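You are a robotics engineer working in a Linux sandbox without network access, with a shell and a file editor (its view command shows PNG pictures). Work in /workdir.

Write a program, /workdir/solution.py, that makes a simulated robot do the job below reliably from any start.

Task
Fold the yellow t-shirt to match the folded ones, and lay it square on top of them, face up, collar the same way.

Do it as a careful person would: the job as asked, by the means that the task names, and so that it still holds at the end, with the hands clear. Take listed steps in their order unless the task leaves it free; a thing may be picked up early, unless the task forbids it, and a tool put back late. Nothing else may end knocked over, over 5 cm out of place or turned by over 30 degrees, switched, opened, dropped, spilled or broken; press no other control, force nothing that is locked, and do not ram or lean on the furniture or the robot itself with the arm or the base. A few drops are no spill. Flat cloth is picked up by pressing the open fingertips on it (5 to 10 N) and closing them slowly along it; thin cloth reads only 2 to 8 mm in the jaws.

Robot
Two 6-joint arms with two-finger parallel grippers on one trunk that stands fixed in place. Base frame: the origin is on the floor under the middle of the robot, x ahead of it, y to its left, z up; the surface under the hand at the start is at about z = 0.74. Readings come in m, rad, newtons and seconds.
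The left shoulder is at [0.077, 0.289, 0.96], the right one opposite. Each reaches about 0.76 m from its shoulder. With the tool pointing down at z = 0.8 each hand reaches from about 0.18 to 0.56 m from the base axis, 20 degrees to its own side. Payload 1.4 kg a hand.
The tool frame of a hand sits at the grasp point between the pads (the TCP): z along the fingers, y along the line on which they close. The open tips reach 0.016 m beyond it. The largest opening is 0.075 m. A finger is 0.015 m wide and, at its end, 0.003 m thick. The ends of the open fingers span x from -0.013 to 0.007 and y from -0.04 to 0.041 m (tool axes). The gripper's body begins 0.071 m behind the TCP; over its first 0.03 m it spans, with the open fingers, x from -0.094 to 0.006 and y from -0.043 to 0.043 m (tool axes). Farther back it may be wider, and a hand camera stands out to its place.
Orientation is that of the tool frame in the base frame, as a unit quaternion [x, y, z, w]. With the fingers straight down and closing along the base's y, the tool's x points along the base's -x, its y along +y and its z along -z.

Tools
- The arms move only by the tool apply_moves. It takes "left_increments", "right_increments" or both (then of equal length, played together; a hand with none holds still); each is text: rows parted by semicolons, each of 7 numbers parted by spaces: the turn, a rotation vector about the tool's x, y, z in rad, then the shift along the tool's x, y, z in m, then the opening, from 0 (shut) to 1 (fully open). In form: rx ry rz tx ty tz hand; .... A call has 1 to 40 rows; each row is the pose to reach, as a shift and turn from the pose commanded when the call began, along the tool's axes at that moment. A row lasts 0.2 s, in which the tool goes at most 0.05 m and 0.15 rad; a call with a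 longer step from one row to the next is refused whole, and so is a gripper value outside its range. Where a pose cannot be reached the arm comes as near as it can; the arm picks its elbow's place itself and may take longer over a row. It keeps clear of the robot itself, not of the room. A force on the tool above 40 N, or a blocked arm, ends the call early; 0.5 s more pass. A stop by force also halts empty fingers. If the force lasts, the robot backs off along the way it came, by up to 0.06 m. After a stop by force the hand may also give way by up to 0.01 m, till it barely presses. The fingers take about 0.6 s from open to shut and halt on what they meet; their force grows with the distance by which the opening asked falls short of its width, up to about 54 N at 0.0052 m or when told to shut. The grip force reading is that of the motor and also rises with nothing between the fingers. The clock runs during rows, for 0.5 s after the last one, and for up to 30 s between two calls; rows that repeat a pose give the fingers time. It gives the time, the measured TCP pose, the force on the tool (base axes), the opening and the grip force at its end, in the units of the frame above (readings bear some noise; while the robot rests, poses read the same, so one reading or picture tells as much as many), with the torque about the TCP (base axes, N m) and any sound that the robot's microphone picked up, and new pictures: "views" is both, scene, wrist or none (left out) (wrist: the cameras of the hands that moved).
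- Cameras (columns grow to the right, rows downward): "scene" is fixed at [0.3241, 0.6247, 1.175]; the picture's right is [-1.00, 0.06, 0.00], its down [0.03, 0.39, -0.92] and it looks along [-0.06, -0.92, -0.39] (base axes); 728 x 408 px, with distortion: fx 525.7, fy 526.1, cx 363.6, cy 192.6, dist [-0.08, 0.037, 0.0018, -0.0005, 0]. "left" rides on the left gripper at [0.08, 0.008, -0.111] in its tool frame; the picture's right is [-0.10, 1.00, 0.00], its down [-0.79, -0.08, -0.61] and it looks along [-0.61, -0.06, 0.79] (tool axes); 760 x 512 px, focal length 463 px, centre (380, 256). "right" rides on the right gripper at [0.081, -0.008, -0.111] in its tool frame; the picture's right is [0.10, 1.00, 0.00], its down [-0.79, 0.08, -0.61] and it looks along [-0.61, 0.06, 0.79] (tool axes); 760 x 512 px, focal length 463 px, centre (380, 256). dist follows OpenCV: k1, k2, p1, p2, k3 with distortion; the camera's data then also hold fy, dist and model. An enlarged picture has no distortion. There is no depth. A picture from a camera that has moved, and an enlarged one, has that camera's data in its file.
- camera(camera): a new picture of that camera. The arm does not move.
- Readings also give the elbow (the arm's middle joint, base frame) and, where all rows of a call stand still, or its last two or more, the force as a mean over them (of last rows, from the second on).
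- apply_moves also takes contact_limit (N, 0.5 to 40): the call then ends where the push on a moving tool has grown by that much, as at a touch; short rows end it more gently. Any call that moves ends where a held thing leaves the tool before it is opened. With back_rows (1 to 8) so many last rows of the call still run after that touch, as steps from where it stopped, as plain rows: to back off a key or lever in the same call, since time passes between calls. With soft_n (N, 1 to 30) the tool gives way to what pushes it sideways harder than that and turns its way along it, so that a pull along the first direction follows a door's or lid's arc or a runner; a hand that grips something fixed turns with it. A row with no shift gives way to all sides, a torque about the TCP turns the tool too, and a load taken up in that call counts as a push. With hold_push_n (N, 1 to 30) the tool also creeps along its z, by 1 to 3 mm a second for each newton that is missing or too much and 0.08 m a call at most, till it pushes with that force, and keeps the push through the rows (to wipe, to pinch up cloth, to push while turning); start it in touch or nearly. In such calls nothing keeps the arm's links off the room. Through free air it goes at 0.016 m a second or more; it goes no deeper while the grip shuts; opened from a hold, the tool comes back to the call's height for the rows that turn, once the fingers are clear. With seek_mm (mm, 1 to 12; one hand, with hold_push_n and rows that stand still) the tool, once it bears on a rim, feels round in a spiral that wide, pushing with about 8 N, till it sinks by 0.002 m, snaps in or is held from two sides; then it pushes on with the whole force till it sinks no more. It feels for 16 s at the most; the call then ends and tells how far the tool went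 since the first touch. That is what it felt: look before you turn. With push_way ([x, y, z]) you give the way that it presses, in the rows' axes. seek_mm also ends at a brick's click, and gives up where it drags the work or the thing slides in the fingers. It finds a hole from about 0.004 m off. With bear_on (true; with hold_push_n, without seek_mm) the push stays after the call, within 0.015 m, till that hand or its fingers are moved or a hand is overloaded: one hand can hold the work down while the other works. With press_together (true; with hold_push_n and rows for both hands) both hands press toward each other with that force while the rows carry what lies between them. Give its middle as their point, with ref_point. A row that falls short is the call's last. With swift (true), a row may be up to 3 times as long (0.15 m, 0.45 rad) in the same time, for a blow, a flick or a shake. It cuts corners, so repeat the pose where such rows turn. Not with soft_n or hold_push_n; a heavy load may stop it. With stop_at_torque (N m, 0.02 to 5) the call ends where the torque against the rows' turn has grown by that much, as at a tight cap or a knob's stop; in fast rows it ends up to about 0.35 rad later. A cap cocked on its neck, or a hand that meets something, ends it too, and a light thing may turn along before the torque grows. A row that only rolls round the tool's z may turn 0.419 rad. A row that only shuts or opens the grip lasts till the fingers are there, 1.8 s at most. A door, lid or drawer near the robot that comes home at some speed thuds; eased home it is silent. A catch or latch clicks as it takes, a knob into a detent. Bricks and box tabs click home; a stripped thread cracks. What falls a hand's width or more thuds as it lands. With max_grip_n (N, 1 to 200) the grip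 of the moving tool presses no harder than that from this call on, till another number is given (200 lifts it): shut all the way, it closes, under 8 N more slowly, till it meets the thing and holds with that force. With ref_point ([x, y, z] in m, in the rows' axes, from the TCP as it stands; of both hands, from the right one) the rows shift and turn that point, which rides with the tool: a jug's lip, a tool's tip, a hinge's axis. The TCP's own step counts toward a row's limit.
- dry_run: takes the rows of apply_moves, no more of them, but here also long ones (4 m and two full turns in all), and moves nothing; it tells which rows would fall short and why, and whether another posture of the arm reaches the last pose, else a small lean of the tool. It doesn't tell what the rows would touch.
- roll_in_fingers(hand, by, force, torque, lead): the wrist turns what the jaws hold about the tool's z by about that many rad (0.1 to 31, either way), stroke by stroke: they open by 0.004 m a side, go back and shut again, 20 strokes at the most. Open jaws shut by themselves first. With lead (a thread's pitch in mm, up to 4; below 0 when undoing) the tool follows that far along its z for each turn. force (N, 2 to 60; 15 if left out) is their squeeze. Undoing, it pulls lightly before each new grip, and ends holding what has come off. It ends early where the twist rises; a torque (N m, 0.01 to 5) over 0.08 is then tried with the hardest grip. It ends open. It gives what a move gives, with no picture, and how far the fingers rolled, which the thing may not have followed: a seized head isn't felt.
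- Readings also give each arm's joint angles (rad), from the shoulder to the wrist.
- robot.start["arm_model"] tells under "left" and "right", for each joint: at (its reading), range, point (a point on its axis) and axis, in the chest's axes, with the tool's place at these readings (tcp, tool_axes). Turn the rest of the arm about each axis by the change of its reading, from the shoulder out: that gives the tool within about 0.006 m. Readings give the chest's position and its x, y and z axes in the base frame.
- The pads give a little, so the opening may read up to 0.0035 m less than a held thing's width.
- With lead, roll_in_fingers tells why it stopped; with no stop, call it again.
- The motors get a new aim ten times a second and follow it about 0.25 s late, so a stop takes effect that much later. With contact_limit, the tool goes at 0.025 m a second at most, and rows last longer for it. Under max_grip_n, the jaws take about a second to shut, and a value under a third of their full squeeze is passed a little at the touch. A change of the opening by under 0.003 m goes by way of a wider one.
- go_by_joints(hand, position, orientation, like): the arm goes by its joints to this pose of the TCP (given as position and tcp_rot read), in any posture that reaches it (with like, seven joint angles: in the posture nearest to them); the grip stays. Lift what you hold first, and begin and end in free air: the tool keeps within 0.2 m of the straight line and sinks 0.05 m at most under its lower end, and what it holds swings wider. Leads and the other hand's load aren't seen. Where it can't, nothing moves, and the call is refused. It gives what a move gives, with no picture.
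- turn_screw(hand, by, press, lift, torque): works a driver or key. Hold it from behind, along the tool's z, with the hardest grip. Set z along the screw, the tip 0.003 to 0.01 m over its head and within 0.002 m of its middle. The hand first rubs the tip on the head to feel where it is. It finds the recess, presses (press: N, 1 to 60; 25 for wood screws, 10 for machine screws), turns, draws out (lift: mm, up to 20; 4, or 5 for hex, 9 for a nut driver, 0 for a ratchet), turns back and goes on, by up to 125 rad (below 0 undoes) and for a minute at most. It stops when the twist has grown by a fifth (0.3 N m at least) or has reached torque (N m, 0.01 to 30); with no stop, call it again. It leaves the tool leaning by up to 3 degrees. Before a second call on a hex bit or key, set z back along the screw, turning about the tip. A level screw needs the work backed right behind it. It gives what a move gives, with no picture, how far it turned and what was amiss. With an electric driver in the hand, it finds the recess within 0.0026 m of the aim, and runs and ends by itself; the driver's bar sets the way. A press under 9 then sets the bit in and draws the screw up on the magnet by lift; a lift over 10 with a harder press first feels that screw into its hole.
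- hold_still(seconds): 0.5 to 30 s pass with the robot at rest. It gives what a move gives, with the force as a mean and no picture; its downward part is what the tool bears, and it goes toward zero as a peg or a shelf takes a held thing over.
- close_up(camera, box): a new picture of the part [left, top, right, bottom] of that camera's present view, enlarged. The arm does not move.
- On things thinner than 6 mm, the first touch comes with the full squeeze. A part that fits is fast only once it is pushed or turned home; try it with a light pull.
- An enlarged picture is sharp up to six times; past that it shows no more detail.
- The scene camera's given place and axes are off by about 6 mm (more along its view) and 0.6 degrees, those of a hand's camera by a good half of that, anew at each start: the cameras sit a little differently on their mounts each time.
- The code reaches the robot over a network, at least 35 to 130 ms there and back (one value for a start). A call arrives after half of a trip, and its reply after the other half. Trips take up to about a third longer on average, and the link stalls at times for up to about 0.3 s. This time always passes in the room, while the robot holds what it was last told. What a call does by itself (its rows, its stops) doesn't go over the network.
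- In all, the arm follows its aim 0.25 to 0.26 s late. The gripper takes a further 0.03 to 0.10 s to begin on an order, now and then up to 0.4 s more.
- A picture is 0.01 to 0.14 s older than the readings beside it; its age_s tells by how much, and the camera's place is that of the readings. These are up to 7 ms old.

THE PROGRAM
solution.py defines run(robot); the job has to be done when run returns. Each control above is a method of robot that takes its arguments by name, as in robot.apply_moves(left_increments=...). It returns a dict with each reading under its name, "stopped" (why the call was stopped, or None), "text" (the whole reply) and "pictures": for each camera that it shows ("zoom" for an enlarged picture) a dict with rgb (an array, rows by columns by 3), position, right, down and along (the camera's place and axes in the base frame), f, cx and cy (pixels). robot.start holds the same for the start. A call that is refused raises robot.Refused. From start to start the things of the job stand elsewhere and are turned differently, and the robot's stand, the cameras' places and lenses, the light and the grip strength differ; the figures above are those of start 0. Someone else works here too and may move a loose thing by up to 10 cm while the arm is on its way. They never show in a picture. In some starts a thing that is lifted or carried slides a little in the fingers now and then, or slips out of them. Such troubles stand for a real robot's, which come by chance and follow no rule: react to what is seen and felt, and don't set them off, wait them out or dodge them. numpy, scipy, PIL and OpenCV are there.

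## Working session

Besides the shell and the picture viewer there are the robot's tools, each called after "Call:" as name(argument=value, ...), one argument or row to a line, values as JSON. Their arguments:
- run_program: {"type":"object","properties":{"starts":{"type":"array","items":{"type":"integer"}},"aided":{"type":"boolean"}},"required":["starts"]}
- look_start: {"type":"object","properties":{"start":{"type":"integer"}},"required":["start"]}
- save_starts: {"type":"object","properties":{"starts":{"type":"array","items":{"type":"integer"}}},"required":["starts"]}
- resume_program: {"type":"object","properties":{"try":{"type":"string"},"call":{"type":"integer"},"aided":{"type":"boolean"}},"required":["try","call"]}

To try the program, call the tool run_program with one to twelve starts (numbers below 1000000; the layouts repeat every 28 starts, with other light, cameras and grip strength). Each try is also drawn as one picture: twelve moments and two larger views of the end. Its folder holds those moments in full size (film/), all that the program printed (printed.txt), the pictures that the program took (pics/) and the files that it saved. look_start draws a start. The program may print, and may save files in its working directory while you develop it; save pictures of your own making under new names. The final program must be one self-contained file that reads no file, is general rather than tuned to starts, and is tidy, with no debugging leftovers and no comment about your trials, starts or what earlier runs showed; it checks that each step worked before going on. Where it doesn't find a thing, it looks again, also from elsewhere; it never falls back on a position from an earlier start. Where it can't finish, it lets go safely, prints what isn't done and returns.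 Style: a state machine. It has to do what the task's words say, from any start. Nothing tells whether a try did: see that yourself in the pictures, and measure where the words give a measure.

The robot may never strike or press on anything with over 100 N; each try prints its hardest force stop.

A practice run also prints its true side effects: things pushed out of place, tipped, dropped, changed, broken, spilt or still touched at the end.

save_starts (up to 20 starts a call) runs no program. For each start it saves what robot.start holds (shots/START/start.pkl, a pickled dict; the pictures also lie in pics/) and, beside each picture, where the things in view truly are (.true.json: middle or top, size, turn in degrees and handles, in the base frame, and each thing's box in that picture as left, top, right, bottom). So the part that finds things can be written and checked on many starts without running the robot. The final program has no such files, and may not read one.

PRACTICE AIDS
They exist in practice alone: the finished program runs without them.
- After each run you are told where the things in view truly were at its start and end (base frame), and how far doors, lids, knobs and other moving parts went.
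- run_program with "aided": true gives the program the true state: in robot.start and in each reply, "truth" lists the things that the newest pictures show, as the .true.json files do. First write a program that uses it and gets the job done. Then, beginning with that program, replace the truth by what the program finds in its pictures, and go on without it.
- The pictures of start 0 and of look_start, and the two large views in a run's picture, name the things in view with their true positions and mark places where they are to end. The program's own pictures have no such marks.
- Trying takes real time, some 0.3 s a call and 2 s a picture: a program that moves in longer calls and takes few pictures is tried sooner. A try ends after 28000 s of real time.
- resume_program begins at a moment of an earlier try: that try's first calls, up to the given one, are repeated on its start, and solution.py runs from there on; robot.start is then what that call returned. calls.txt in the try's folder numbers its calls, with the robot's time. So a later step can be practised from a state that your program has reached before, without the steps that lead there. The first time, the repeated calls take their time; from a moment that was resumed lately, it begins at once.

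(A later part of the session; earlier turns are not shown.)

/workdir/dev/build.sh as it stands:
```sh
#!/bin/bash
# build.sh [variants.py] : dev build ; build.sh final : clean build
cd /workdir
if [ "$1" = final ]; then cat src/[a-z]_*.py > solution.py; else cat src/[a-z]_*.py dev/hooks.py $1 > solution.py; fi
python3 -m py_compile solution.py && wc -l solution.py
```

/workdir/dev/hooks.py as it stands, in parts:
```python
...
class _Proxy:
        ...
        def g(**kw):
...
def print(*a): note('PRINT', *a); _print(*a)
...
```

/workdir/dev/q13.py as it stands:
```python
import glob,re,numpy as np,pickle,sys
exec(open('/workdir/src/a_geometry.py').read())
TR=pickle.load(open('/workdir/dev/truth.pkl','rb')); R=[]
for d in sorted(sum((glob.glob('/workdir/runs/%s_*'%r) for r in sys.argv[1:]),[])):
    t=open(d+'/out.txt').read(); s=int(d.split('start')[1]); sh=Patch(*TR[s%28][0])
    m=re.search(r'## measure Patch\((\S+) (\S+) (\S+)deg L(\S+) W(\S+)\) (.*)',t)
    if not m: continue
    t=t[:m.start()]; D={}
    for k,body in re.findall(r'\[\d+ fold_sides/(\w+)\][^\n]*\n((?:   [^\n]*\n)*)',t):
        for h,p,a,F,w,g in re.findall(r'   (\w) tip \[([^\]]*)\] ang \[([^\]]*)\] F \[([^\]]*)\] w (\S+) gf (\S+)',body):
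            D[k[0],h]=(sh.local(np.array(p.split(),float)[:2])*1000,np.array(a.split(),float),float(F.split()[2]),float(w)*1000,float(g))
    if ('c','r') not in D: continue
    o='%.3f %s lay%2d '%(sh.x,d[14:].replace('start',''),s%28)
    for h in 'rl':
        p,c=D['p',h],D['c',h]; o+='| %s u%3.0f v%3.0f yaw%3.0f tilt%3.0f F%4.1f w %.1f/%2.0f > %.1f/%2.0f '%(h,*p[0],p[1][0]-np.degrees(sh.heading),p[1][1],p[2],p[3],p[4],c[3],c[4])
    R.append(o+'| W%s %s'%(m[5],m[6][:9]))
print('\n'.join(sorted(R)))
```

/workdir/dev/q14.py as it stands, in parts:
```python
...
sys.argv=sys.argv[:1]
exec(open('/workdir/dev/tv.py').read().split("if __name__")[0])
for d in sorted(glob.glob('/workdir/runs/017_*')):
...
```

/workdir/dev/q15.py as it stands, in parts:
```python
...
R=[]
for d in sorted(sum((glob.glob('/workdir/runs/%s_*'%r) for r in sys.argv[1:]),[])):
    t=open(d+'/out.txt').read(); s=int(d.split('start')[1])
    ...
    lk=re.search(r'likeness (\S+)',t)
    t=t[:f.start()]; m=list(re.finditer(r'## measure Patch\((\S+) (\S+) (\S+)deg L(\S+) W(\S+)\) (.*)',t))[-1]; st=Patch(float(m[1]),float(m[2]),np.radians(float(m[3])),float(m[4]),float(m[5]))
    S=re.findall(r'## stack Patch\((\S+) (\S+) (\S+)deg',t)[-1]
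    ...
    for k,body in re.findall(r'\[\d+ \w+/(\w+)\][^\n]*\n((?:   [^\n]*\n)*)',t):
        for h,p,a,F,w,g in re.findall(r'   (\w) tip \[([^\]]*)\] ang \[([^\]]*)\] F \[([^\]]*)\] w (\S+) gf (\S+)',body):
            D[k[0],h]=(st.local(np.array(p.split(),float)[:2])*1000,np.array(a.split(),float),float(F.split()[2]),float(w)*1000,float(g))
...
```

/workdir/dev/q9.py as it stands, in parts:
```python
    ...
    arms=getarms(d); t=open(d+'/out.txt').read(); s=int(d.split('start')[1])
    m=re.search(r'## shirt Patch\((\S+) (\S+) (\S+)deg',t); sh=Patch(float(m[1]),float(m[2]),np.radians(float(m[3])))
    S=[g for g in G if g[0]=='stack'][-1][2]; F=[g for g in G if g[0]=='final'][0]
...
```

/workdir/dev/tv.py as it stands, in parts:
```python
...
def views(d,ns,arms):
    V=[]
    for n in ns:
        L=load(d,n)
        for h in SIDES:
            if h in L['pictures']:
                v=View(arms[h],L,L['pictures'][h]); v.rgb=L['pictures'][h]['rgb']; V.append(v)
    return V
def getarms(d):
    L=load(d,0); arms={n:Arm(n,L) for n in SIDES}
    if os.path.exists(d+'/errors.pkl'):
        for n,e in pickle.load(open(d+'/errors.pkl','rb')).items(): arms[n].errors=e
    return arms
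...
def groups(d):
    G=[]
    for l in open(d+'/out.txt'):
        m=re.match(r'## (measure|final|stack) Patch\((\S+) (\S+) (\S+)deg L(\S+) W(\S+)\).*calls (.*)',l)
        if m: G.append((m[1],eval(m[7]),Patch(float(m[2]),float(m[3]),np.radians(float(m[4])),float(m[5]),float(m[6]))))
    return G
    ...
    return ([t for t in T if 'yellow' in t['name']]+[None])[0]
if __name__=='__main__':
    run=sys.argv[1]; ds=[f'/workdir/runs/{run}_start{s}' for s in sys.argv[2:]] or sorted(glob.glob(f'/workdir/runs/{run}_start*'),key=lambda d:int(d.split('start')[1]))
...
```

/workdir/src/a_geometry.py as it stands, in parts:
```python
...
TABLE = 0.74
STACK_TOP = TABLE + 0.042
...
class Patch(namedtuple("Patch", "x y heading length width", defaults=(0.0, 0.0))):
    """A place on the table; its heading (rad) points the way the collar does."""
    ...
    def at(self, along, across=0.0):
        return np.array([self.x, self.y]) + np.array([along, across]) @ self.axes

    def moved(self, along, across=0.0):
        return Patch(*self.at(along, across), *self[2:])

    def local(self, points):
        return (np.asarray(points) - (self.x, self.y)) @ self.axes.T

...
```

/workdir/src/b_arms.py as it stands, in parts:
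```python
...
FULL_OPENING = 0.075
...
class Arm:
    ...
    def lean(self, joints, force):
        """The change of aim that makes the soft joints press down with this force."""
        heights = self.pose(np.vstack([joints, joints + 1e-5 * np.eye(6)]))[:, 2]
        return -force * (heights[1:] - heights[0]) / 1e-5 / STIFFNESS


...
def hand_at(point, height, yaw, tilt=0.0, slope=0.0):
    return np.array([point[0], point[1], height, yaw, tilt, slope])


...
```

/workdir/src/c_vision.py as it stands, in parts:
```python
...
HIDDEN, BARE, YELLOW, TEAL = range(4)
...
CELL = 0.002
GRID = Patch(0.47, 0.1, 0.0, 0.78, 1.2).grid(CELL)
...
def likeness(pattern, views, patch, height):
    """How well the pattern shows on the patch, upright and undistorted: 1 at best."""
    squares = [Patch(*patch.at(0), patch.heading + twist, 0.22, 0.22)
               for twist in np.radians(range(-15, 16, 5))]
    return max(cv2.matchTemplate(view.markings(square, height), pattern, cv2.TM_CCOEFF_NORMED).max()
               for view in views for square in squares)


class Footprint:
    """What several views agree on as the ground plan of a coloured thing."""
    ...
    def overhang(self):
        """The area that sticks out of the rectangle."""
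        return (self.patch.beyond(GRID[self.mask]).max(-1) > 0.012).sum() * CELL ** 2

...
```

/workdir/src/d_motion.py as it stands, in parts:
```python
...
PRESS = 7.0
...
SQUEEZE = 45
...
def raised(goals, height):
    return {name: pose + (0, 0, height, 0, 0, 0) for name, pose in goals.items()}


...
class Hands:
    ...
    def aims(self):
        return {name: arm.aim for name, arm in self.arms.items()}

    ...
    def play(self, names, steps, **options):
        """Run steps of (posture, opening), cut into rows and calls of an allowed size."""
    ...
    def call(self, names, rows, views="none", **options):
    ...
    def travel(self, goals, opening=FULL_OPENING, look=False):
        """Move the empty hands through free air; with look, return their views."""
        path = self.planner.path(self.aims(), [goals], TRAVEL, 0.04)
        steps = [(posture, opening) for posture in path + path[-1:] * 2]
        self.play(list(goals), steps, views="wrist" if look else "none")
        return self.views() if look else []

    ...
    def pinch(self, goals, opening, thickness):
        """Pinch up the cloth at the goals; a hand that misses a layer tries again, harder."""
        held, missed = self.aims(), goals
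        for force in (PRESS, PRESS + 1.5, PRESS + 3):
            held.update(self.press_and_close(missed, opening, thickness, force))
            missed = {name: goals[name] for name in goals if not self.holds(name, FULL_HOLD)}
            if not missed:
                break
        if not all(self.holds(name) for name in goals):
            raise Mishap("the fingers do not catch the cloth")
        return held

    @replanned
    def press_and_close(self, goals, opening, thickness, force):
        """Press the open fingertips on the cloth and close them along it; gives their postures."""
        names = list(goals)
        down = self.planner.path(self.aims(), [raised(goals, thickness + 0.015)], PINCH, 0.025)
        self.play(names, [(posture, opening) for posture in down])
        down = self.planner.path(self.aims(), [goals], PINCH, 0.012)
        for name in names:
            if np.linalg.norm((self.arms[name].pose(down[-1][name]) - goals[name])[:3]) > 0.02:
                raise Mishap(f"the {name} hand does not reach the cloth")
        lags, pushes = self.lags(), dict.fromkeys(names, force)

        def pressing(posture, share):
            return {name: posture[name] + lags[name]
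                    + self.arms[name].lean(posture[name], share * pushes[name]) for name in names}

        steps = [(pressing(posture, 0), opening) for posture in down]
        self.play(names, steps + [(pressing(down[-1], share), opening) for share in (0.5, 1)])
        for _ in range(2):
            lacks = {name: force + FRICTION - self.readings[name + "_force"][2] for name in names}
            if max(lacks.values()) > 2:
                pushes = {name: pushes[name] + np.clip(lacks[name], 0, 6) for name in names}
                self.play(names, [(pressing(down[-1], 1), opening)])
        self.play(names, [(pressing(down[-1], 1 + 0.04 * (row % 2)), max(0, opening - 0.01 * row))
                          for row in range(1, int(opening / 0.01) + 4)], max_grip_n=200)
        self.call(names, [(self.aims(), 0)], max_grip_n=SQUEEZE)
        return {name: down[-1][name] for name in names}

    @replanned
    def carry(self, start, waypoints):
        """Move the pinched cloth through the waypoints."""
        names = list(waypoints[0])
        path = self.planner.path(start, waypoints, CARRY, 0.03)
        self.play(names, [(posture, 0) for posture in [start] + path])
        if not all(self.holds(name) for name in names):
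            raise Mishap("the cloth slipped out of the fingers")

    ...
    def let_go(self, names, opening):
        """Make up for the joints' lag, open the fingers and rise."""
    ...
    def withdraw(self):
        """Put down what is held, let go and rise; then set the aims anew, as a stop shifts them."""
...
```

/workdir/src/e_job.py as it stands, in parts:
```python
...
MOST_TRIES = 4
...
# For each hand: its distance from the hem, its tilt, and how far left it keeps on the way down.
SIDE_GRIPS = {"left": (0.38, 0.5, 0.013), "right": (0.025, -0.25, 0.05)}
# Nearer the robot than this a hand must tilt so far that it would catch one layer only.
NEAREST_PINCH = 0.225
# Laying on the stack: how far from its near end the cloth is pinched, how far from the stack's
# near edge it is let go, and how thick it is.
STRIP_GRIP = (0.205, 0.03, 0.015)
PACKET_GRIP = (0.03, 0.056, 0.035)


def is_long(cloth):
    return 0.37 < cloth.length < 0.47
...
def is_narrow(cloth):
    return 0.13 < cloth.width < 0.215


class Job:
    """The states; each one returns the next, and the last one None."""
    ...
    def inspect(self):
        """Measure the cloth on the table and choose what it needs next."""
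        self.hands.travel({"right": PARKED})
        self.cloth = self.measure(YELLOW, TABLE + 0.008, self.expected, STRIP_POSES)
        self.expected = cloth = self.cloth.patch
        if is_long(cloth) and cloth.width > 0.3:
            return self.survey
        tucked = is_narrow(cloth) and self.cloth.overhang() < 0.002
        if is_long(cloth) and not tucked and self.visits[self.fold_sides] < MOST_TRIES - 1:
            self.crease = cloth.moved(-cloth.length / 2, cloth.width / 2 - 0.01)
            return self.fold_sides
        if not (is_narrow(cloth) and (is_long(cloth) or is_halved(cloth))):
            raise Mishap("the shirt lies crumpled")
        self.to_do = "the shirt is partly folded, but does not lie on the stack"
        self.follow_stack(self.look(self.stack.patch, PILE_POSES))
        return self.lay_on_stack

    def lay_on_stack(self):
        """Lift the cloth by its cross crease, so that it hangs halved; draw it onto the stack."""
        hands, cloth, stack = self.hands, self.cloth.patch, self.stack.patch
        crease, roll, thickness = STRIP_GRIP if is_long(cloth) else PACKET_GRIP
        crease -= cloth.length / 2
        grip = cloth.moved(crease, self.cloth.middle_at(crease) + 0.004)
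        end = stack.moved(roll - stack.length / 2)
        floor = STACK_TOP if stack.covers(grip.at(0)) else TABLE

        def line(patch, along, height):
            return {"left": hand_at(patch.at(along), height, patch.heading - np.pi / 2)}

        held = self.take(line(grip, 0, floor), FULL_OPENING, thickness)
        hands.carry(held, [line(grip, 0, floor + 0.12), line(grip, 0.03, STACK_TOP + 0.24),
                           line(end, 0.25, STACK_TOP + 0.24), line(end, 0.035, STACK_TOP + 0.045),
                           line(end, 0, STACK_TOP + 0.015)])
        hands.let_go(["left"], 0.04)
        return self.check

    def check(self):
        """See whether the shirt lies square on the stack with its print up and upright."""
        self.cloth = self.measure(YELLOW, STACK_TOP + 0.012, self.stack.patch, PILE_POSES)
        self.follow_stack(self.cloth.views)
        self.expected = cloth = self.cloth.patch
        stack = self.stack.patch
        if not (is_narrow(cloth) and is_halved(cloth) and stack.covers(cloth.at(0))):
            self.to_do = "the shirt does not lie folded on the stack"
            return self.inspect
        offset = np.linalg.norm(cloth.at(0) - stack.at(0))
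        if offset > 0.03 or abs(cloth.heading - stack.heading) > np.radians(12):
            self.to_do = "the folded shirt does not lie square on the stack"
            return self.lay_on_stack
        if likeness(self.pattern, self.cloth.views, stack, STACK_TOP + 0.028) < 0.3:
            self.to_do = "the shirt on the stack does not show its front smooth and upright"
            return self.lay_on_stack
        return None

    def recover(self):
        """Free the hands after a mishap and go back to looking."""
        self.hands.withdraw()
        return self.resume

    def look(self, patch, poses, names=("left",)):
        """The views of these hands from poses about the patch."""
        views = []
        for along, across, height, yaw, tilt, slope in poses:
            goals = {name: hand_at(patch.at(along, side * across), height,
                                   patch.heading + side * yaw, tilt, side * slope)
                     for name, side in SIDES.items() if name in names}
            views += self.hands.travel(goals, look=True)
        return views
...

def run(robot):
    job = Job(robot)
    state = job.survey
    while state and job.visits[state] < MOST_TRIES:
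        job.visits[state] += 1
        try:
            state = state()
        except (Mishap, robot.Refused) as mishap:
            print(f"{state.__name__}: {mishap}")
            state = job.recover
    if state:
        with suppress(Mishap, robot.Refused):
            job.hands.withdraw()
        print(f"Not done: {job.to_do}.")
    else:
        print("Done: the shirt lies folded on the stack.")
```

View /workdir/dev/m.png

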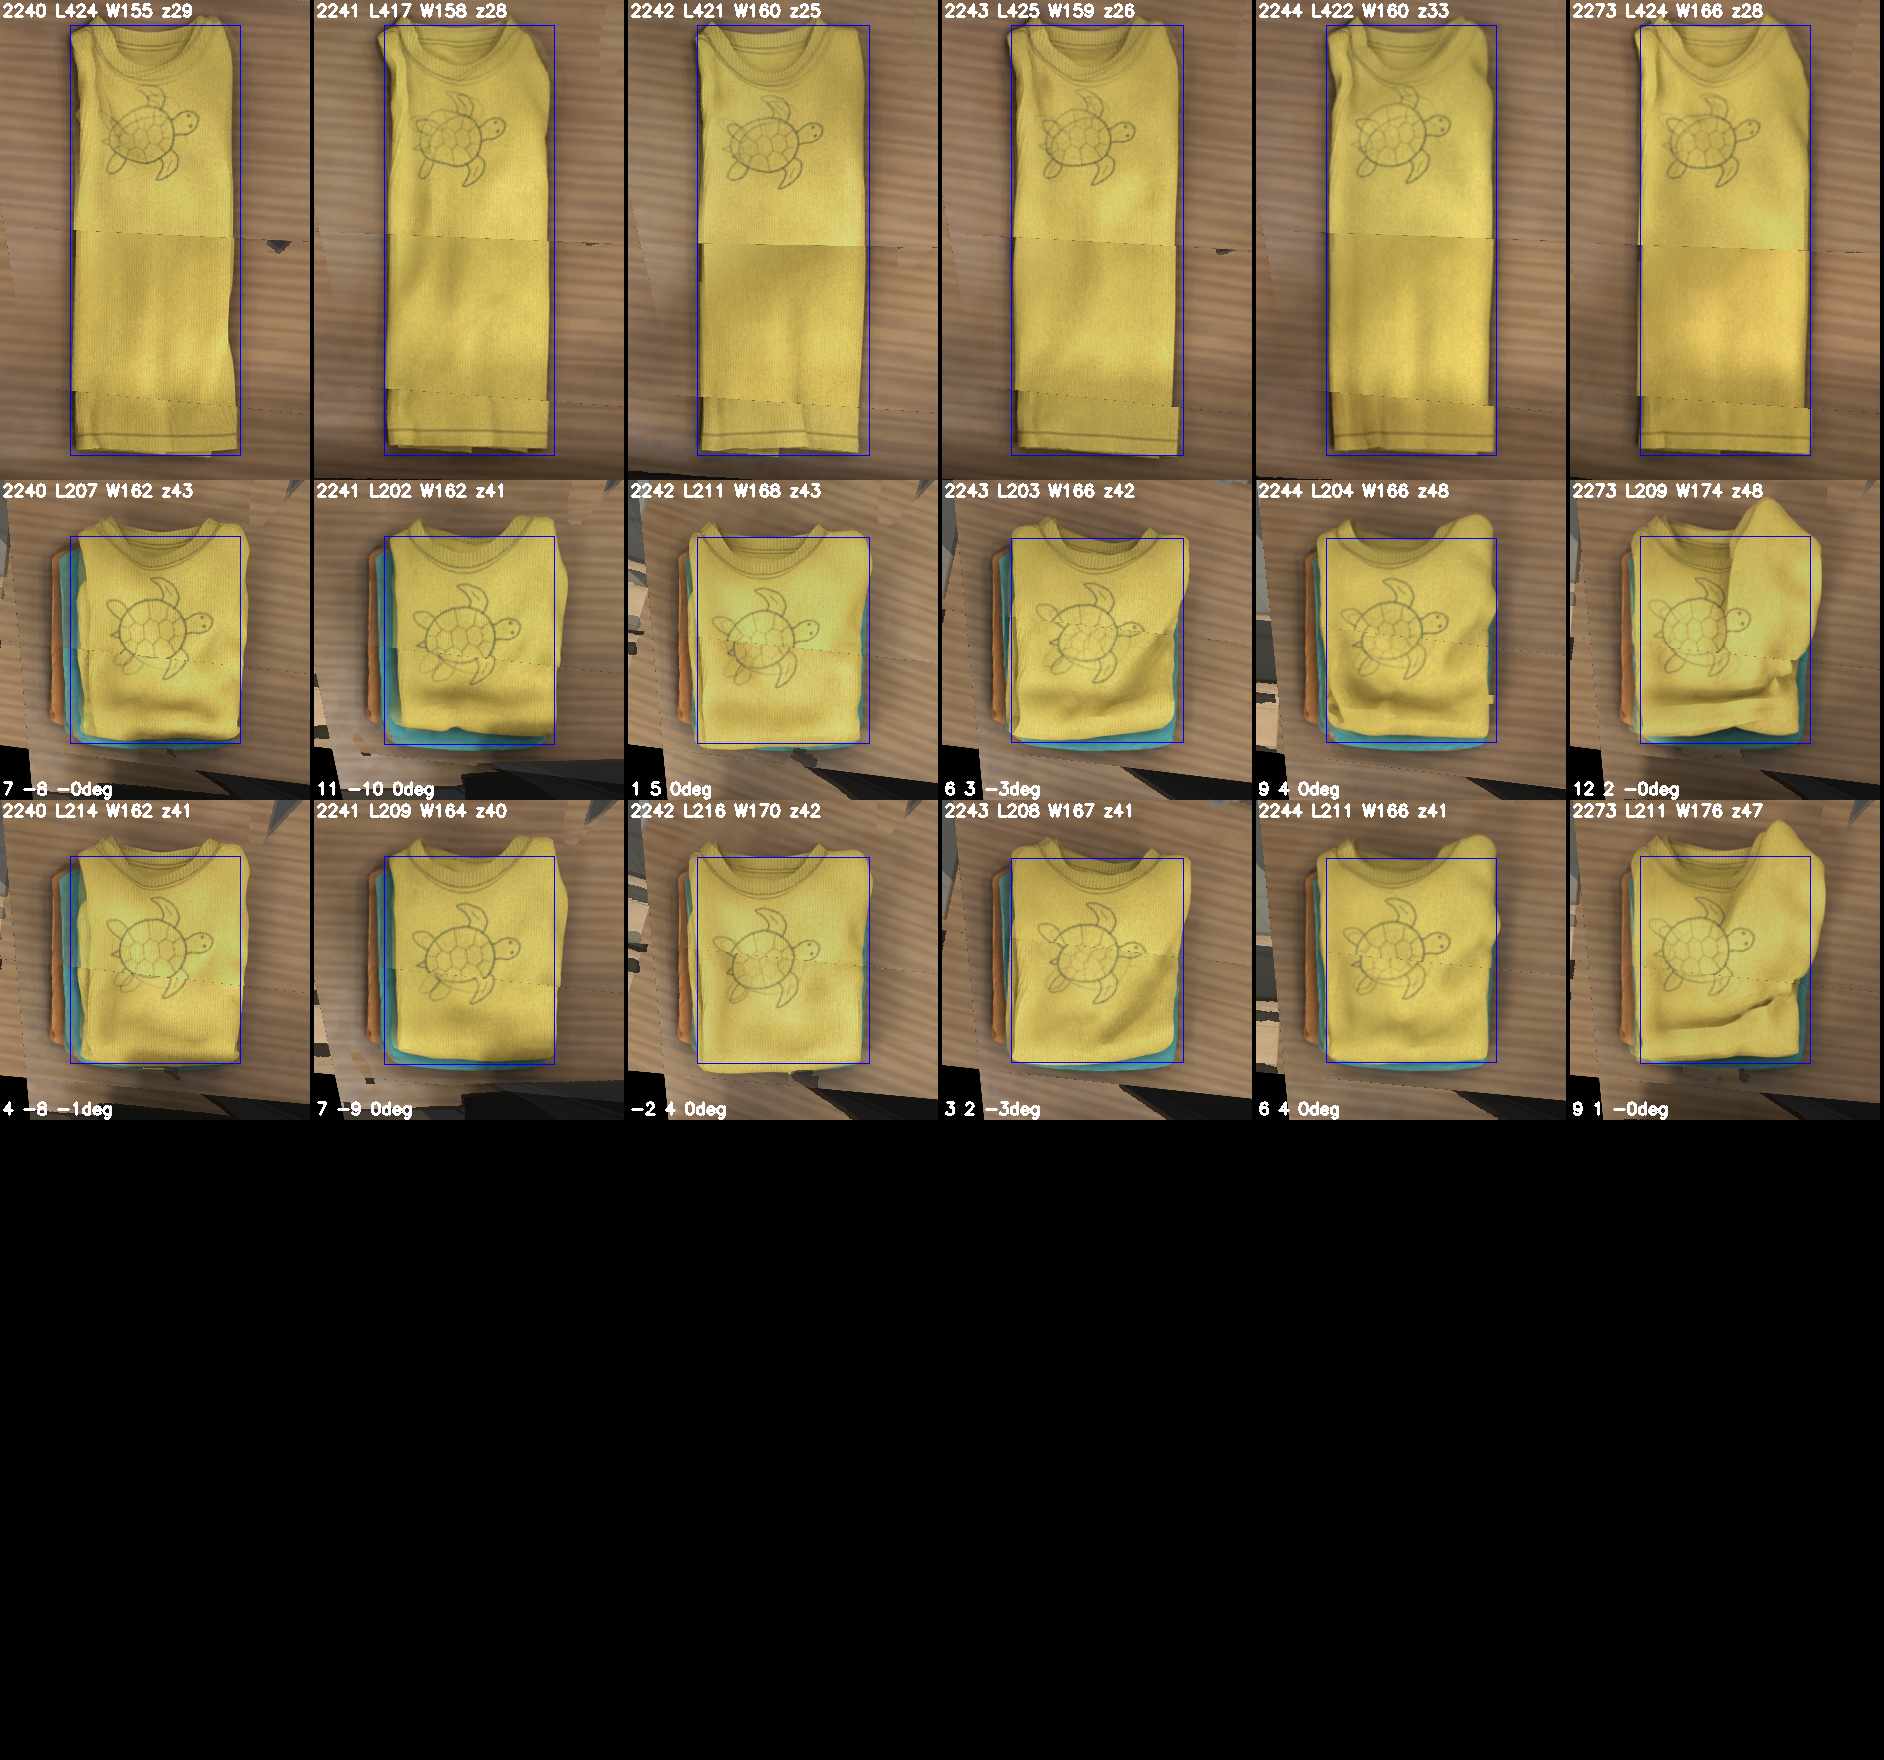

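View /workdir/dev/m2.png

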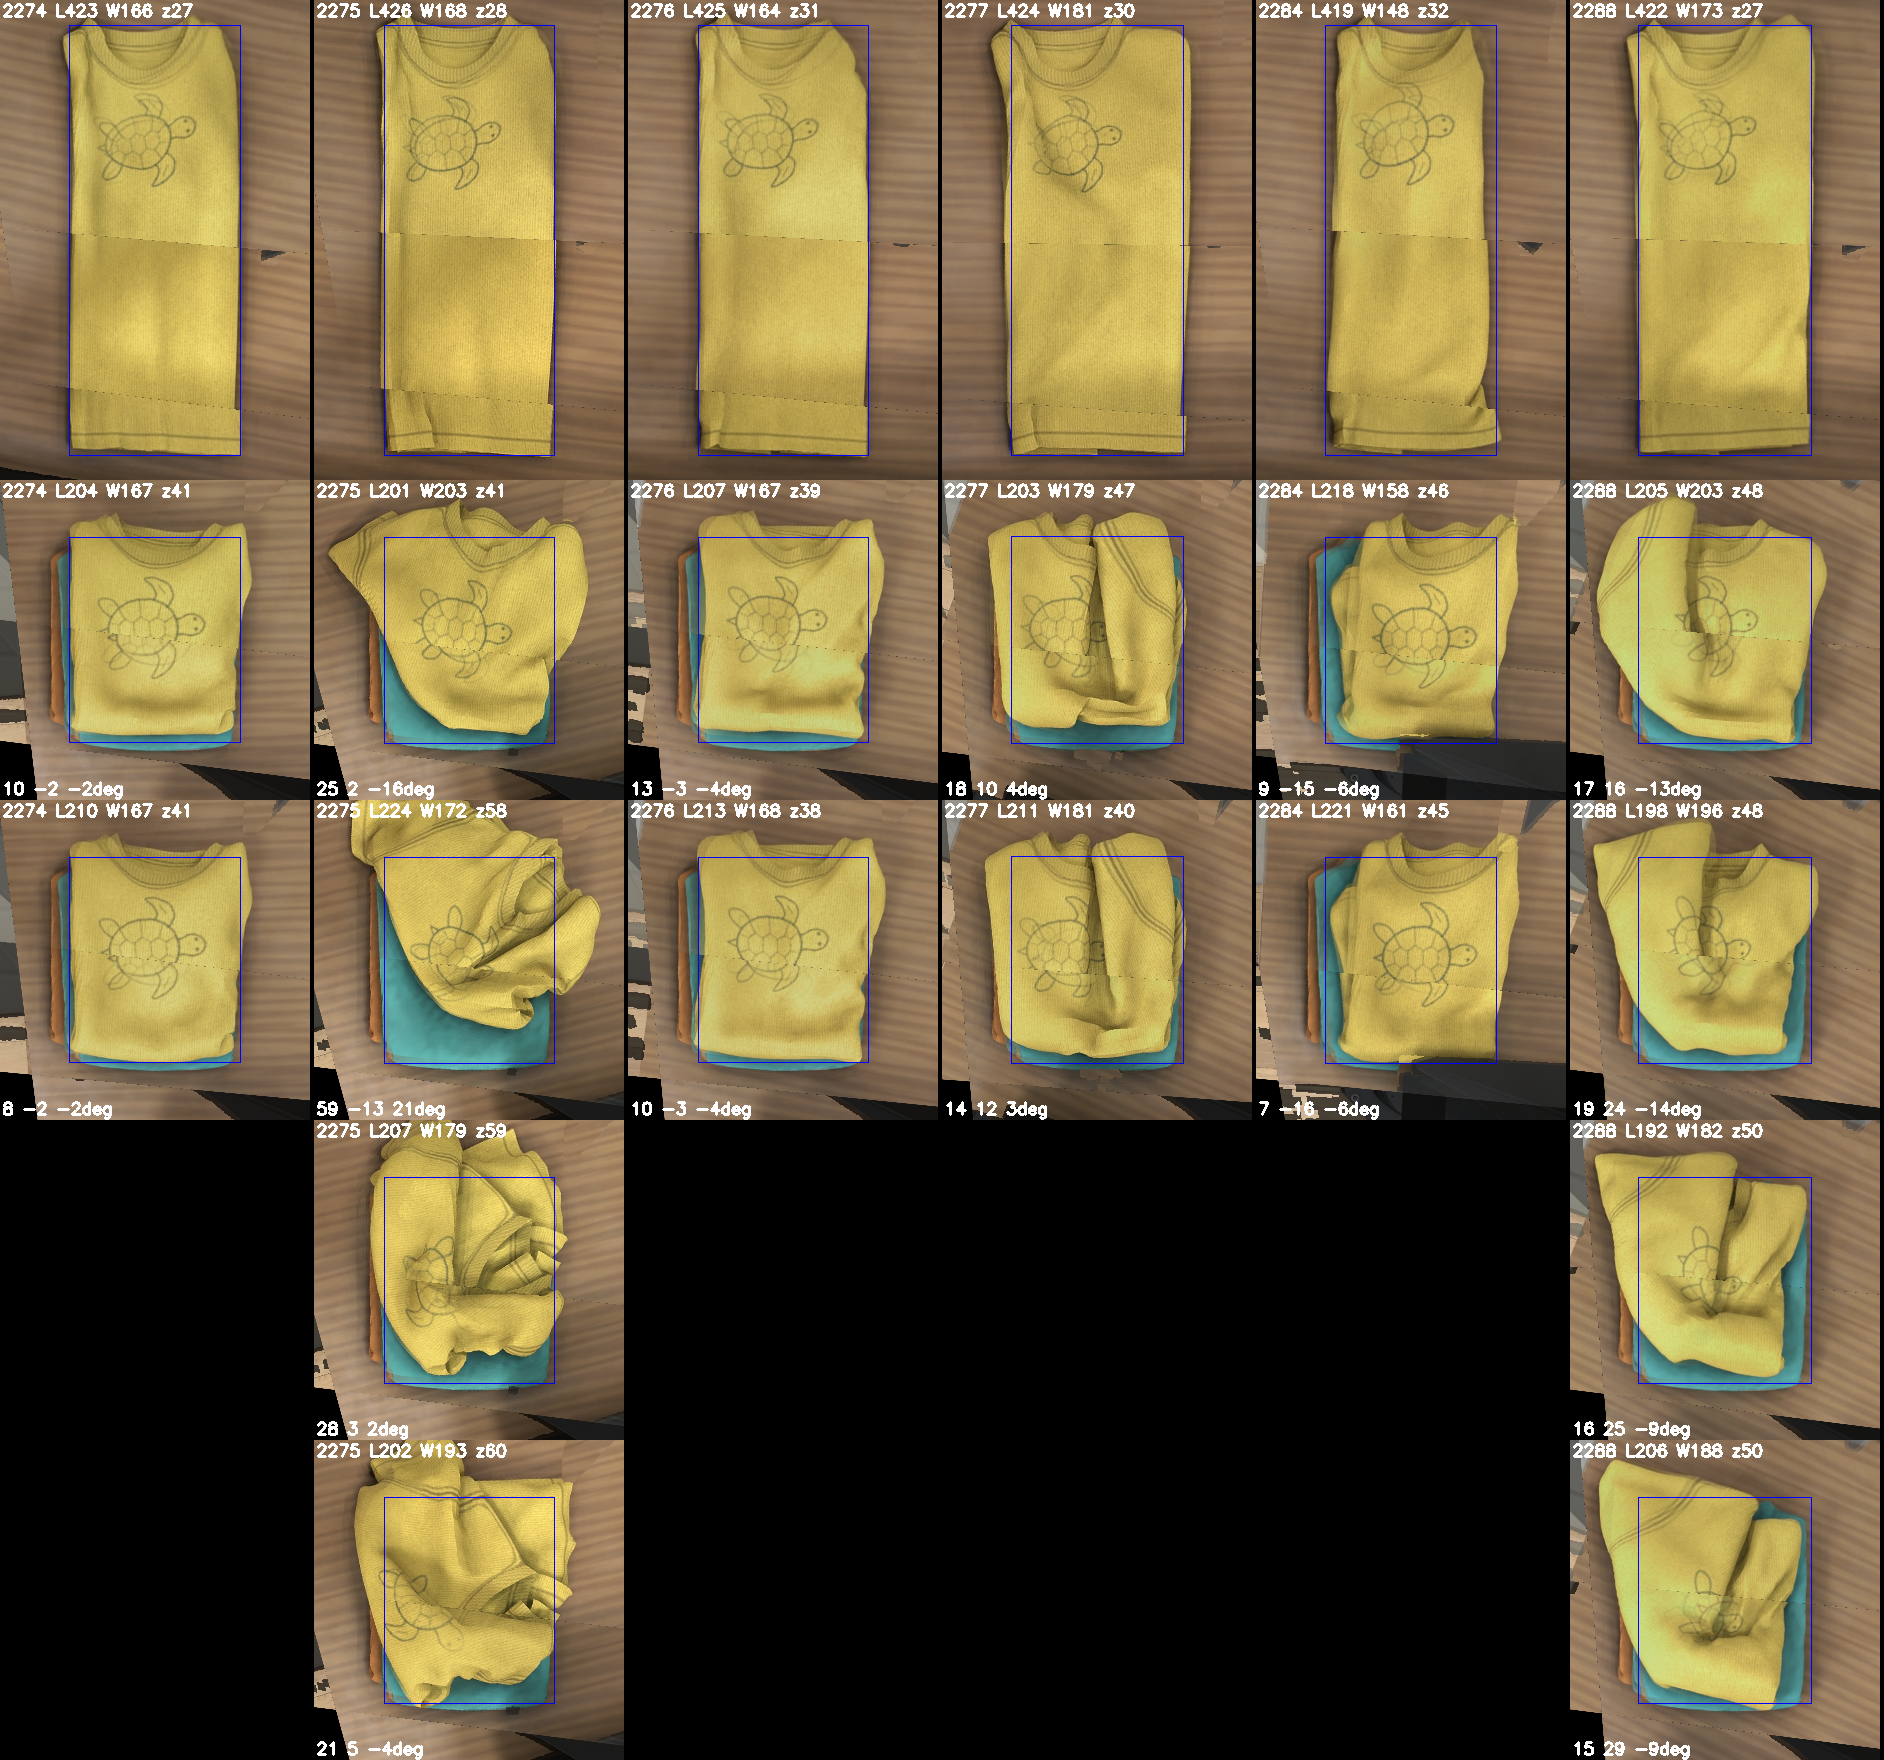

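```bash
cd /workdir && cat > dev/q16.py <<'EOF'
import sys,glob,re,pickle
src=open('/workdir/dev/tv.py').read().split("if __name__")[0]; exec(src)
rows=[]
for d in sorted(sum((glob.glob('/workdir/runs/%s_*'%r) for r in sys.argv[1:]),[])):
    t=open(d+'/out.txt').read(); s=int(d.split('start')[1]); arms=getarms(d)
    G=[g for g in groups(d) if g[0]=='measure']
    if not G: continue
    _,ns,p=G[0]; V=views(d,ns,arms); f=Footprint(V,YELLOW,TABLE+0.008,p.heading)
    pts=f.patch.local(GRID[f.mask]); W=[(np.abs(pts[:,0]-a)<0.03).sum()*CELL**2/0.06*1000 for a in (-0.15,0,0.1)]
    m=re.findall(r'## shirt Patch\((\S+) (\S+) (\S+)deg',t)[-1]; sh=Patch(float(m[0]),float(m[1]),np.radians(float(m[2])))
    S=re.findall(r'## stack Patch\((\S+) (\S+) (\S+)deg L(\S+) W(\S+)\)',t)[0]; S=Patch(float(S[0]),float(S[1]),np.radians(float(S[2])),float(S[3]),float(S[4]))
    crease=sh.moved(0,0.071); end=np.clip(min(0.12,S.at(0,-S.width/2-0.04)[1])-crease.at(0.22)[1],0.007,0.15)
    t=t[:t.index('## measure')]; D={}
    for k,body in re.findall(r'\[\d+ fold_sides/(\w+)\][^\n]*\n((?:   [^\n]*\n)*)',t):
        for h,q in re.findall(r'   (\w) tip \[([^\]]*)\]',body):
            q=np.array(q.split(),float); D[k[0],h]=np.r_[crease.local(q[:2]),q[2]-TABLE]*1000
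    o='%s lay%2d hem%.3f hd%3.0f end%3.0f W %.0f %.0f %.0f fit %.0f'%(d[14:].replace('start',''),s%28,sh.x,np.degrees(sh.heading),end*1000,*W,f.patch.width*1000)
    for h in 'rl': o+=' | %s pv%3.0f pz%3.0f cv%3.0f cz%3.0f'%(h,D['p',h][1],D['p',h][2],D['c',h][1]-end*1000,D['c',h][2])
    print(o+' | left edge %.0f'%((crease.local(f.patch.at(0,W[1]/2000))[1]-end)*1000))
EOF
python3 dev/q16.py 020 021 | sort -k4 
```

```text
020_2208 lay24 hem0.248 hd  1 end129 W 164 163 159 fit 161 | r pv -1 pz -1 cv -7 cz 16 | l pv -3 pz -2 cv -1 cz 13 | left edge 10
021_2284 lay16 hem0.221 hd  3 end 16 W 157 149 145 fit 148 | r pv  1 pz  1 cv -5 cz 18 | l pv  1 pz  2 cv -4 cz  7 | left edge 2
021_2288 lay20 hem0.212 hd  3 end 74 W 170 176 177 fit 173 | r pv  2 pz -2 cv -8 cz 16 | l pv  2 pz  1 cv  1 cz 14 | left edge 11
020_2204 lay20 hem0.211 hd  3 end 79 W 162 174 175 fit 170 | r pv  1 pz -5 cv -7 cz 16 | l pv  0 pz  3 cv  1 cz 16 | left edge 18
020_2196 lay12 hem0.189 hd  3 end 80 W 154 155 157 fit 154 | r pv -1 pz  1 cv  0 cz 15 | l pv -5 pz  0 cv  4 cz  6 | left edge 8
020_2195 lay11 hem0.175 hd  3 end122 W 157 158 154 fit 155 | r pv  1 pz -1 cv -2 cz 14 | l pv -1 pz -3 cv  1 cz  5 | left edge 10
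020_2211 lay27 hem0.295 hd  3 end133 W 158 165 163 fit 160 | r pv  2 pz  2 cv -4 cz 17 | l pv -3 pz  3 cv -5 cz 24 | left edge 12
020_2198 lay14 hem0.238 hd  3 end150 W 171 173 167 fit 168 | r pv  1 pz -3 cv -7 cz 18 | l pv -2 pz  7 cv -1 cz 25 | left edge 19
020_2199 lay15 hem0.178 hd  4 end 16 W 151 153 147 fit 150 | r pv  7 pz  0 cv -5 cz 17 | l pv -1 pz  2 cv -4 cz  6 | left edge 9
020_2227 lay15 hem0.176 hd  4 end 16 W 155 158 159 fit 156 | r pv  6 pz -1 cv  1 cz 16 | l pv  1 pz -3 cv -1 cz  6 | left edge 9
020_2210 lay26 hem0.181 hd  4 end 54 W 147 146 147 fit 146 | r pv  4 pz  5 cv  1 cz 16 | l pv -6 pz -4 cv -9 cz  5 | left edge -1
020_2197 lay13 hem0.248 hd  6 end 77 W 171 168 162 fit 164 | r pv -2 pz -4 cv -5 cz 19 | l pv -4 pz -1 cv -3 cz  6 | left edge 7
020_2194 lay10 hem0.221 hd  7 end 22 W 151 163 168 fit 160 | r pv  2 pz  2 cv -5 cz 18 | l pv -1 pz -1 cv  3 cz 11 | left edge 14
020_2222 lay10 hem0.222 hd  7 end 23 W 156 162 158 fit 157 | r pv -0 pz  0 cv -7 cz 18 | l pv -1 pz -2 cv  2 cz  8 | left edge 9
021_2241 lay 1 hem0.186 hd  4 end 16 W 161 160 155 fit 158 | r pv  4 pz  0 cv -2 cz 15 | l pv -1 pz -7 cv -1 cz  3 | left edge 10
021_2242 lay 2 hem0.190 hd  6 end 34 W 158 164 162 fit 160 | r pv  1 pz -2 cv -3 cz 15 | l pv  1 pz  1 cv -0 cz  7 | left edge 10
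021_2273 lay 5 hem0.195 hd  8 end 76 W 166 168 168 fit 166 | r pv  1 pz -1 cv -2 cz 15 | l pv -2 pz -2 cv  1 cz  3 | left edge 9
021_2243 lay 3 hem0.198 hd  6 end 47 W 158 160 161 fit 159 | r pv -1 pz  2 cv -2 cz 13 | l pv  0 pz -5 cv -0 cz  3 | left edge 5
021_2276 lay 8 hem0.202 hd  2 end 20 W 167 167 166 fit 164 | r pv  5 pz  4 cv  0 cz 14 | l pv -1 pz -1 cv -4 cz  6 | left edge 1
021_2274 lay 6 hem0.207 hd  8 end 44 W 168 167 166 fit 166 | r pv  2 pz  5 cv -2 cz 16 | l pv  2 pz  0 cv  2 cz  8 | left edge 5
021_2275 lay 7 hem0.214 hd  7 end 37 W 167 171 172 fit 168 | r pv  1 pz -2 cv -4 cz 19 | l pv  2 pz -5 cv  0 cz 11 | left edge 11
021_2277 lay 9 hem0.216 hd -3 end 51 W 176 185 184 fit 181 | r pv -2 pz -2 cv -4 cz 17 | l pv -4 pz  1 cv -0 cz 17 | left edge 11
021_2240 lay 0 hem0.224 hd  2 end 67 W 162 159 153 fit 155 | r pv  1 pz -1 cv -7 cz 17 | l pv  2 pz  2 cv -2 cz 12 | left edge 6
021_2244 lay 4 hem0.224 hd  4 end150 W 160 165 161 fit 160 | r pv  1 pz -3 cv -7 cz 18 | l pv -2 pz -2 cv -1 cz 20 | left edge 14
```

```bash
cd /workdir && python3 - <<'EOF'
import re
p='src/d_motion.py'; t=open(p).read()
t=t.replace("""            held.update(self.press_and_close(missed, opening, thickness, force))
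""","""            held.update(self.press(missed, opening, thickness, force))
            self.close(list(missed), opening)
""")
t=t.replace('''    def press_and_close(self, goals, opening, thickness, force):
        """Press the open fingertips on the cloth and close them along it; gives their postures."""
''','''    def press(self, goals, opening, thickness, force):
        """Press the open fingertips on the cloth; gives the postures in which they stand on it."""
''')
t=t.replace('''        self.play(names, [(pressing(down[-1], 1 + 0.04 * (row % 2)), max(0, opening - 0.01 * row))
                          for row in range(1, int(opening / 0.01) + 4)], max_grip_n=200)
        self.call(names, [(self.aims(), 0)], max_grip_n=SQUEEZE)
        return {name: down[-1][name] for name in names}
''','''        return {name: down[-1][name] for name in names}

    def close(self, names, opening):
        """Shut the pressing fingers slowly along the cloth, kneading it a little, then squeeze."""
        here = self.aims()
        harder = {name: here[name] + self.arms[name].lean(here[name], 0.35) for name in names}
        self.play(names, [(harder if row % 2 else here, max(0, opening - 0.01 * row))
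                          for row in range(1, int(opening / 0.01) + 4)], max_grip_n=200)
        self.call(names, [(self.aims(), 0)], max_grip_n=SQUEEZE)
''')
open(p,'w').write(t)

p='src/e_job.py'; t=open(p).read()
t=t.replace('''SIDE_GRIPS = {"left": (0.38, 0.5, 0.013), "right": (0.025, -0.25, 0.05)}''','''SIDE_GRIPS = {"left": (0.38, 0.5, 0.021), "right": (0.025, -0.25, 0.056)}''')
t=t.replace('''NEAREST_PINCH = 0.225
''','''NEAREST_PINCH = 0.225
# In a wider strip the sides do not meet underneath, so one pinch cannot hold them both.
WIDEST_STRIP = 0.167
''')
t=t.replace('''PACKET_GRIP = (0.03, 0.056, 0.035)
''','''PACKET_GRIP = (0.03, 0.056, 0.035)
# Where the fold is pressed flat: along and across from the stack's middle.
PRESS_SPOTS = ((-0.068, 0.02), (-0.068, -0.02), (-0.04, 0.0))
''')
t=t.replace('''        tucked = is_narrow(cloth) and self.cloth.overhang() < 0.002
''','''        tucked = is_narrow(cloth) and cloth.width < WIDEST_STRIP and self.cloth.overhang() < 0.002
''')
t=t.replace('''        hands.let_go(["left"], 0.04)
        return self.check
''','''        hands.let_go(["left"], 0.04)
        return self.flatten

    def flatten(self):
        """Press the new fold down with the open fingertips."""
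        stack = self.stack.patch
        self.resume = self.check
        for spot in PRESS_SPOTS:
            goals = {"left": hand_at(stack.at(*spot), STACK_TOP + 0.015, stack.heading, -0.1)}
            self.hands.travel(raised(goals, 0.06))
            self.hands.press(goals, FULL_OPENING, 0.03, PRESS - 1)
            self.hands.travel(raised(goals, 0.06))
        return self.check
''')
old=t[t.index('        offset = np.linalg.norm(cloth.at(0) - stack.at(0))'):t.index('    def recover(self):')]
t=t.replace(old,'''        if likeness(self.pattern, self.cloth.views, cloth, STACK_TOP + 0.028) < 0.3:
            self.to_do = "the shirt on the stack does not show its front smooth and upright"
            return self.give_up
        offset = np.linalg.norm(cloth.at(0) - stack.at(0))
        if offset > 0.03 or abs(cloth.heading - stack.heading) > np.radians(12):
            self.to_do = "the folded shirt does not lie square on the stack"
            return self.lay_on_stack
        print("Done: the shirt lies folded on the stack.")
        return None

''')
t=t.replace('''        return self.resume

''','''        return self.resume

    def give_up(self):
        """Let go and tell what is left to do."""
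        with suppress(Mishap, self.hands.robot.Refused):
            self.hands.withdraw()
        print(f"Not done: {self.to_do}.")
        return None

''')
t=t[:t.index('def run(robot):')]+'''def run(robot):
    job = Job(robot)
    state = job.survey
    while state:
        job.visits[state] += 1
        if job.visits[state] > MOST_TRIES:
            state = job.give_up
        try:
            state = state()
        except (Mishap, robot.Refused) as mishap:
            print(f"{state.__name__}: {mishap}")
            state = job.recover
'''
open(p,'w').write(t)
EOF
sed -n 60,100p dev/sim.py; grep -n "F \[" runs/021_start224*/out.txt | tail -3; grep -A1 "_pat/" runs/021_start2240/out.txt | head -20
```

```text
    def post(s,before,goals,give):
        r=_post(s,before,goals,give); e=[s.arms[n].pose(r[n])-goals[n] for n in goals]
        worst[0]=max(worst[0],s.crowding(r).max()*1000); worst[1]=max(worst[1],max(np.linalg.norm(x[:3]) for x in e)*1000)
        worst[2]=max(worst[2],max(np.degrees(np.abs(x[3:]).max()) for x in e)); worst[3]=max(worst[3],max(np.degrees(np.abs(r[n]-before[n]).max()) for n in goals)); return r
    Planner.posture=post; p=_path(s,start,wp,give,stride); Planner.posture=_post
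    REP.append(('/'.join(x.name for x in traceback.extract_stack()[2:-1] if x.name not in('attempt','g')),len(p),*worst,give is TRAVEL)); return p
Planner.path=path
SEQ=[]
for k in 'survey fold_sides inspect lay_on_stack check recover'.split():
    def w(f):
        def g(s): SEQ.append(f.__name__); return f(s)
        g.__name__=f.__name__; return g
    setattr(Job,k,w(getattr(Job,k)))
for n in map(int,sys.argv[1:] or range(28)):
    REP.clear(); SEQ.clear(); t=time.time(); r=R(n%28)
    if 'variant' in globals(): variant(n)
    run(r)
    print(n,'%.0fs'%(time.time()-t),'calls',r.calls,'rows',sum(x[1] for x in REP),' '.join(SEQ),'off',r.stack.local(r.cloth[0].at(0)),'\n   ','; '.join('%s c%.0f p%.0f a%.0f j%.0f'%(x[0],*x[2:6]) for x in REP if x[2]>4 or x[3]>(30 if x[6] else 3) or x[4]>32 or x[5]>25),flush=True)
runs/021_start2244/out.txt:119:   l tip [0.377 0.349 0.787] ang [ 4. -6. -0.] F [-0.1  1.4  3.4] w 0.0751 gf 0
runs/021_start2244/out.txt:129:   l tip [0.385 0.311 0.793] ang [ 4. -4. -0.] F [-0.2  1.5  2.2] w 0.0751 gf 0
runs/021_start2244/out.txt:139:   l tip [0.409 0.331 0.788] ang [ 4. -7.  0.] F [-1.  -1.1  3.7] w 0.0751 gf 0
[35 _pat/travel] t=121.4 real=5 
   truth {'centre': [0.311, 0.384, 0.798], 'corners': [[0.209, 0.451, 0.809], [0.226, 0.298, 0.796], [0.434, 0.319, 0.791], [0.416, 0.476, 0.786]], 'top_z': 0.825}
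--
[37 _pat/travel] t=125.7 real=34 
   truth {'centre': [0.311, 0.384, 0.798], 'corners': [[0.205, 0.452, 0.802], [0.225, 0.298, 0.793], [0.434, 0.319, 0.791], [0.416, 0.476, 0.785]], 'top_z': 0.823}
--
[38 _pat/travel] t=127.3 real=2 
   truth {'centre': [0.311, 0.384, 0.798], 'corners': [[0.205, 0.452, 0.802], [0.225, 0.298, 0.793], [0.434, 0.319, 0.791], [0.416, 0.476, 0.785]], 'top_z': 0.823}
--
[40 _pat/travel] t=131.6 real=27 
   truth {'centre': [0.311, 0.384, 0.798], 'corners': [[0.205, 0.452, 0.802], [0.223, 0.297, 0.791], [0.434, 0.319, 0.791], [0.416, 0.476, 0.785]], 'top_z': 0.823}
--
[41 _pat/travel] t=133.0 real=2 
   truth {'centre': [0.311, 0.384, 0.798], 'corners': [[0.205, 0.452, 0.802], [0.223, 0.297, 0.791], [0.434, 0.319, 0.791], [0.416, 0.476, 0.785]], 'top_z': 0.823}
--
[43 _pat/travel] t=137.3 real=32 
   truth {'centre': [0.311, 0.384, 0.797], 'corners': [[0.206, 0.452, 0.802], [0.223, 0.297, 0.791], [0.434, 0.319, 0.791], [0.416, 0.476, 0.785]], 'top_z': 0.823}
```

```bash
cd /workdir && sed -i "s/lay_on_stack check recover'/lay_on_stack flatten check recover give_up'/" dev/sim.py && sed -i "s/press_and_close/press/g" dev/*.py && sed -i "s/D\[k\[0\],h\]/D[{'press':'x','close':'p'}.get(k,k[0]),h]/" dev/q13.py dev/q15.py dev/q16.py && cat > dev/v22.py <<'EOF'
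_fs = Job.fold_sides
_G = dict(SIDE_GRIPS)
def fold_sides(self):
    SIDE_GRIPS.update(_G)
    if START >= 2324 and self.visits[self.fold_sides] == 1:
        SIDE_GRIPS.update({n: (a, t, l - 0.034) for n, (a, t, l) in _G.items()})
    return _fs(self)
Job.fold_sides = fold_sides
EOF
dev/build.sh dev/v22.py; (timeout 560 python3 dev/sim.py 16 10 1 27 > /tmp/a.txt 2>&1 & F=wide timeout 560 python3 dev/sim.py 15 14 27 > /tmp/b.txt 2>&1; wait); cat /tmp/a.txt /tmp/b.txt
```

```text
964 solution.py
Done: the shirt lies folded on the stack.
16 47s calls 45 rows 311 survey fold_sides inspect lay_on_stack flatten check off [ 0.008 -0.002] 
    fold_sides/carry c0 p0 a35 j9
Done: the shirt lies folded on the stack.
10 35s calls 45 rows 308 survey fold_sides inspect lay_on_stack flatten check off [ 0.007 -0.   ] 
    fold_sides/carry c0 p0 a35 j9
Done: the shirt lies folded on the stack.
1 22s calls 45 rows 307 survey fold_sides inspect lay_on_stack flatten check off [0.007 0.002] 
    fold_sides/carry c0 p0 a36 j11
Done: the shirt lies folded on the stack.
27 21s calls 45 rows 308 survey fold_sides inspect lay_on_stack flatten check off [ 0.008 -0.001] 
    fold_sides/carry c0 p0 a41 j20; lay_on_stack/carry c0 p0 a33 j11
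Done: the shirt lies folded on the stack.
15 62s calls 57 rows 408 survey fold_sides inspect fold_sides inspect lay_on_stack flatten check off [ 0.007 -0.001] 
    fold_sides/carry c0 p0 a34 j12; fold_sides/carry c0 p0 a35 j10
Done: the shirt lies folded on the stack.
14 34s calls 57 rows 398 survey fold_sides inspect fold_sides inspect lay_on_stack flatten check off [ 0.007 -0.   ] 
    fold_sides/carry c0 p0 a33 j25; fold_sides/carry c0 p0 a35 j9
Done: the shirt lies folded on the stack.
27 27s calls 57 rows 408 survey fold_sides inspect fold_sides inspect lay_on_stack flatten check off [ 0.008 -0.001] 
    fold_sides/carry c0 p0 a41 j20; fold_sides/carry c0 p0 a42 j9; lay_on_stack/carry c0 p0 a33 j11
```

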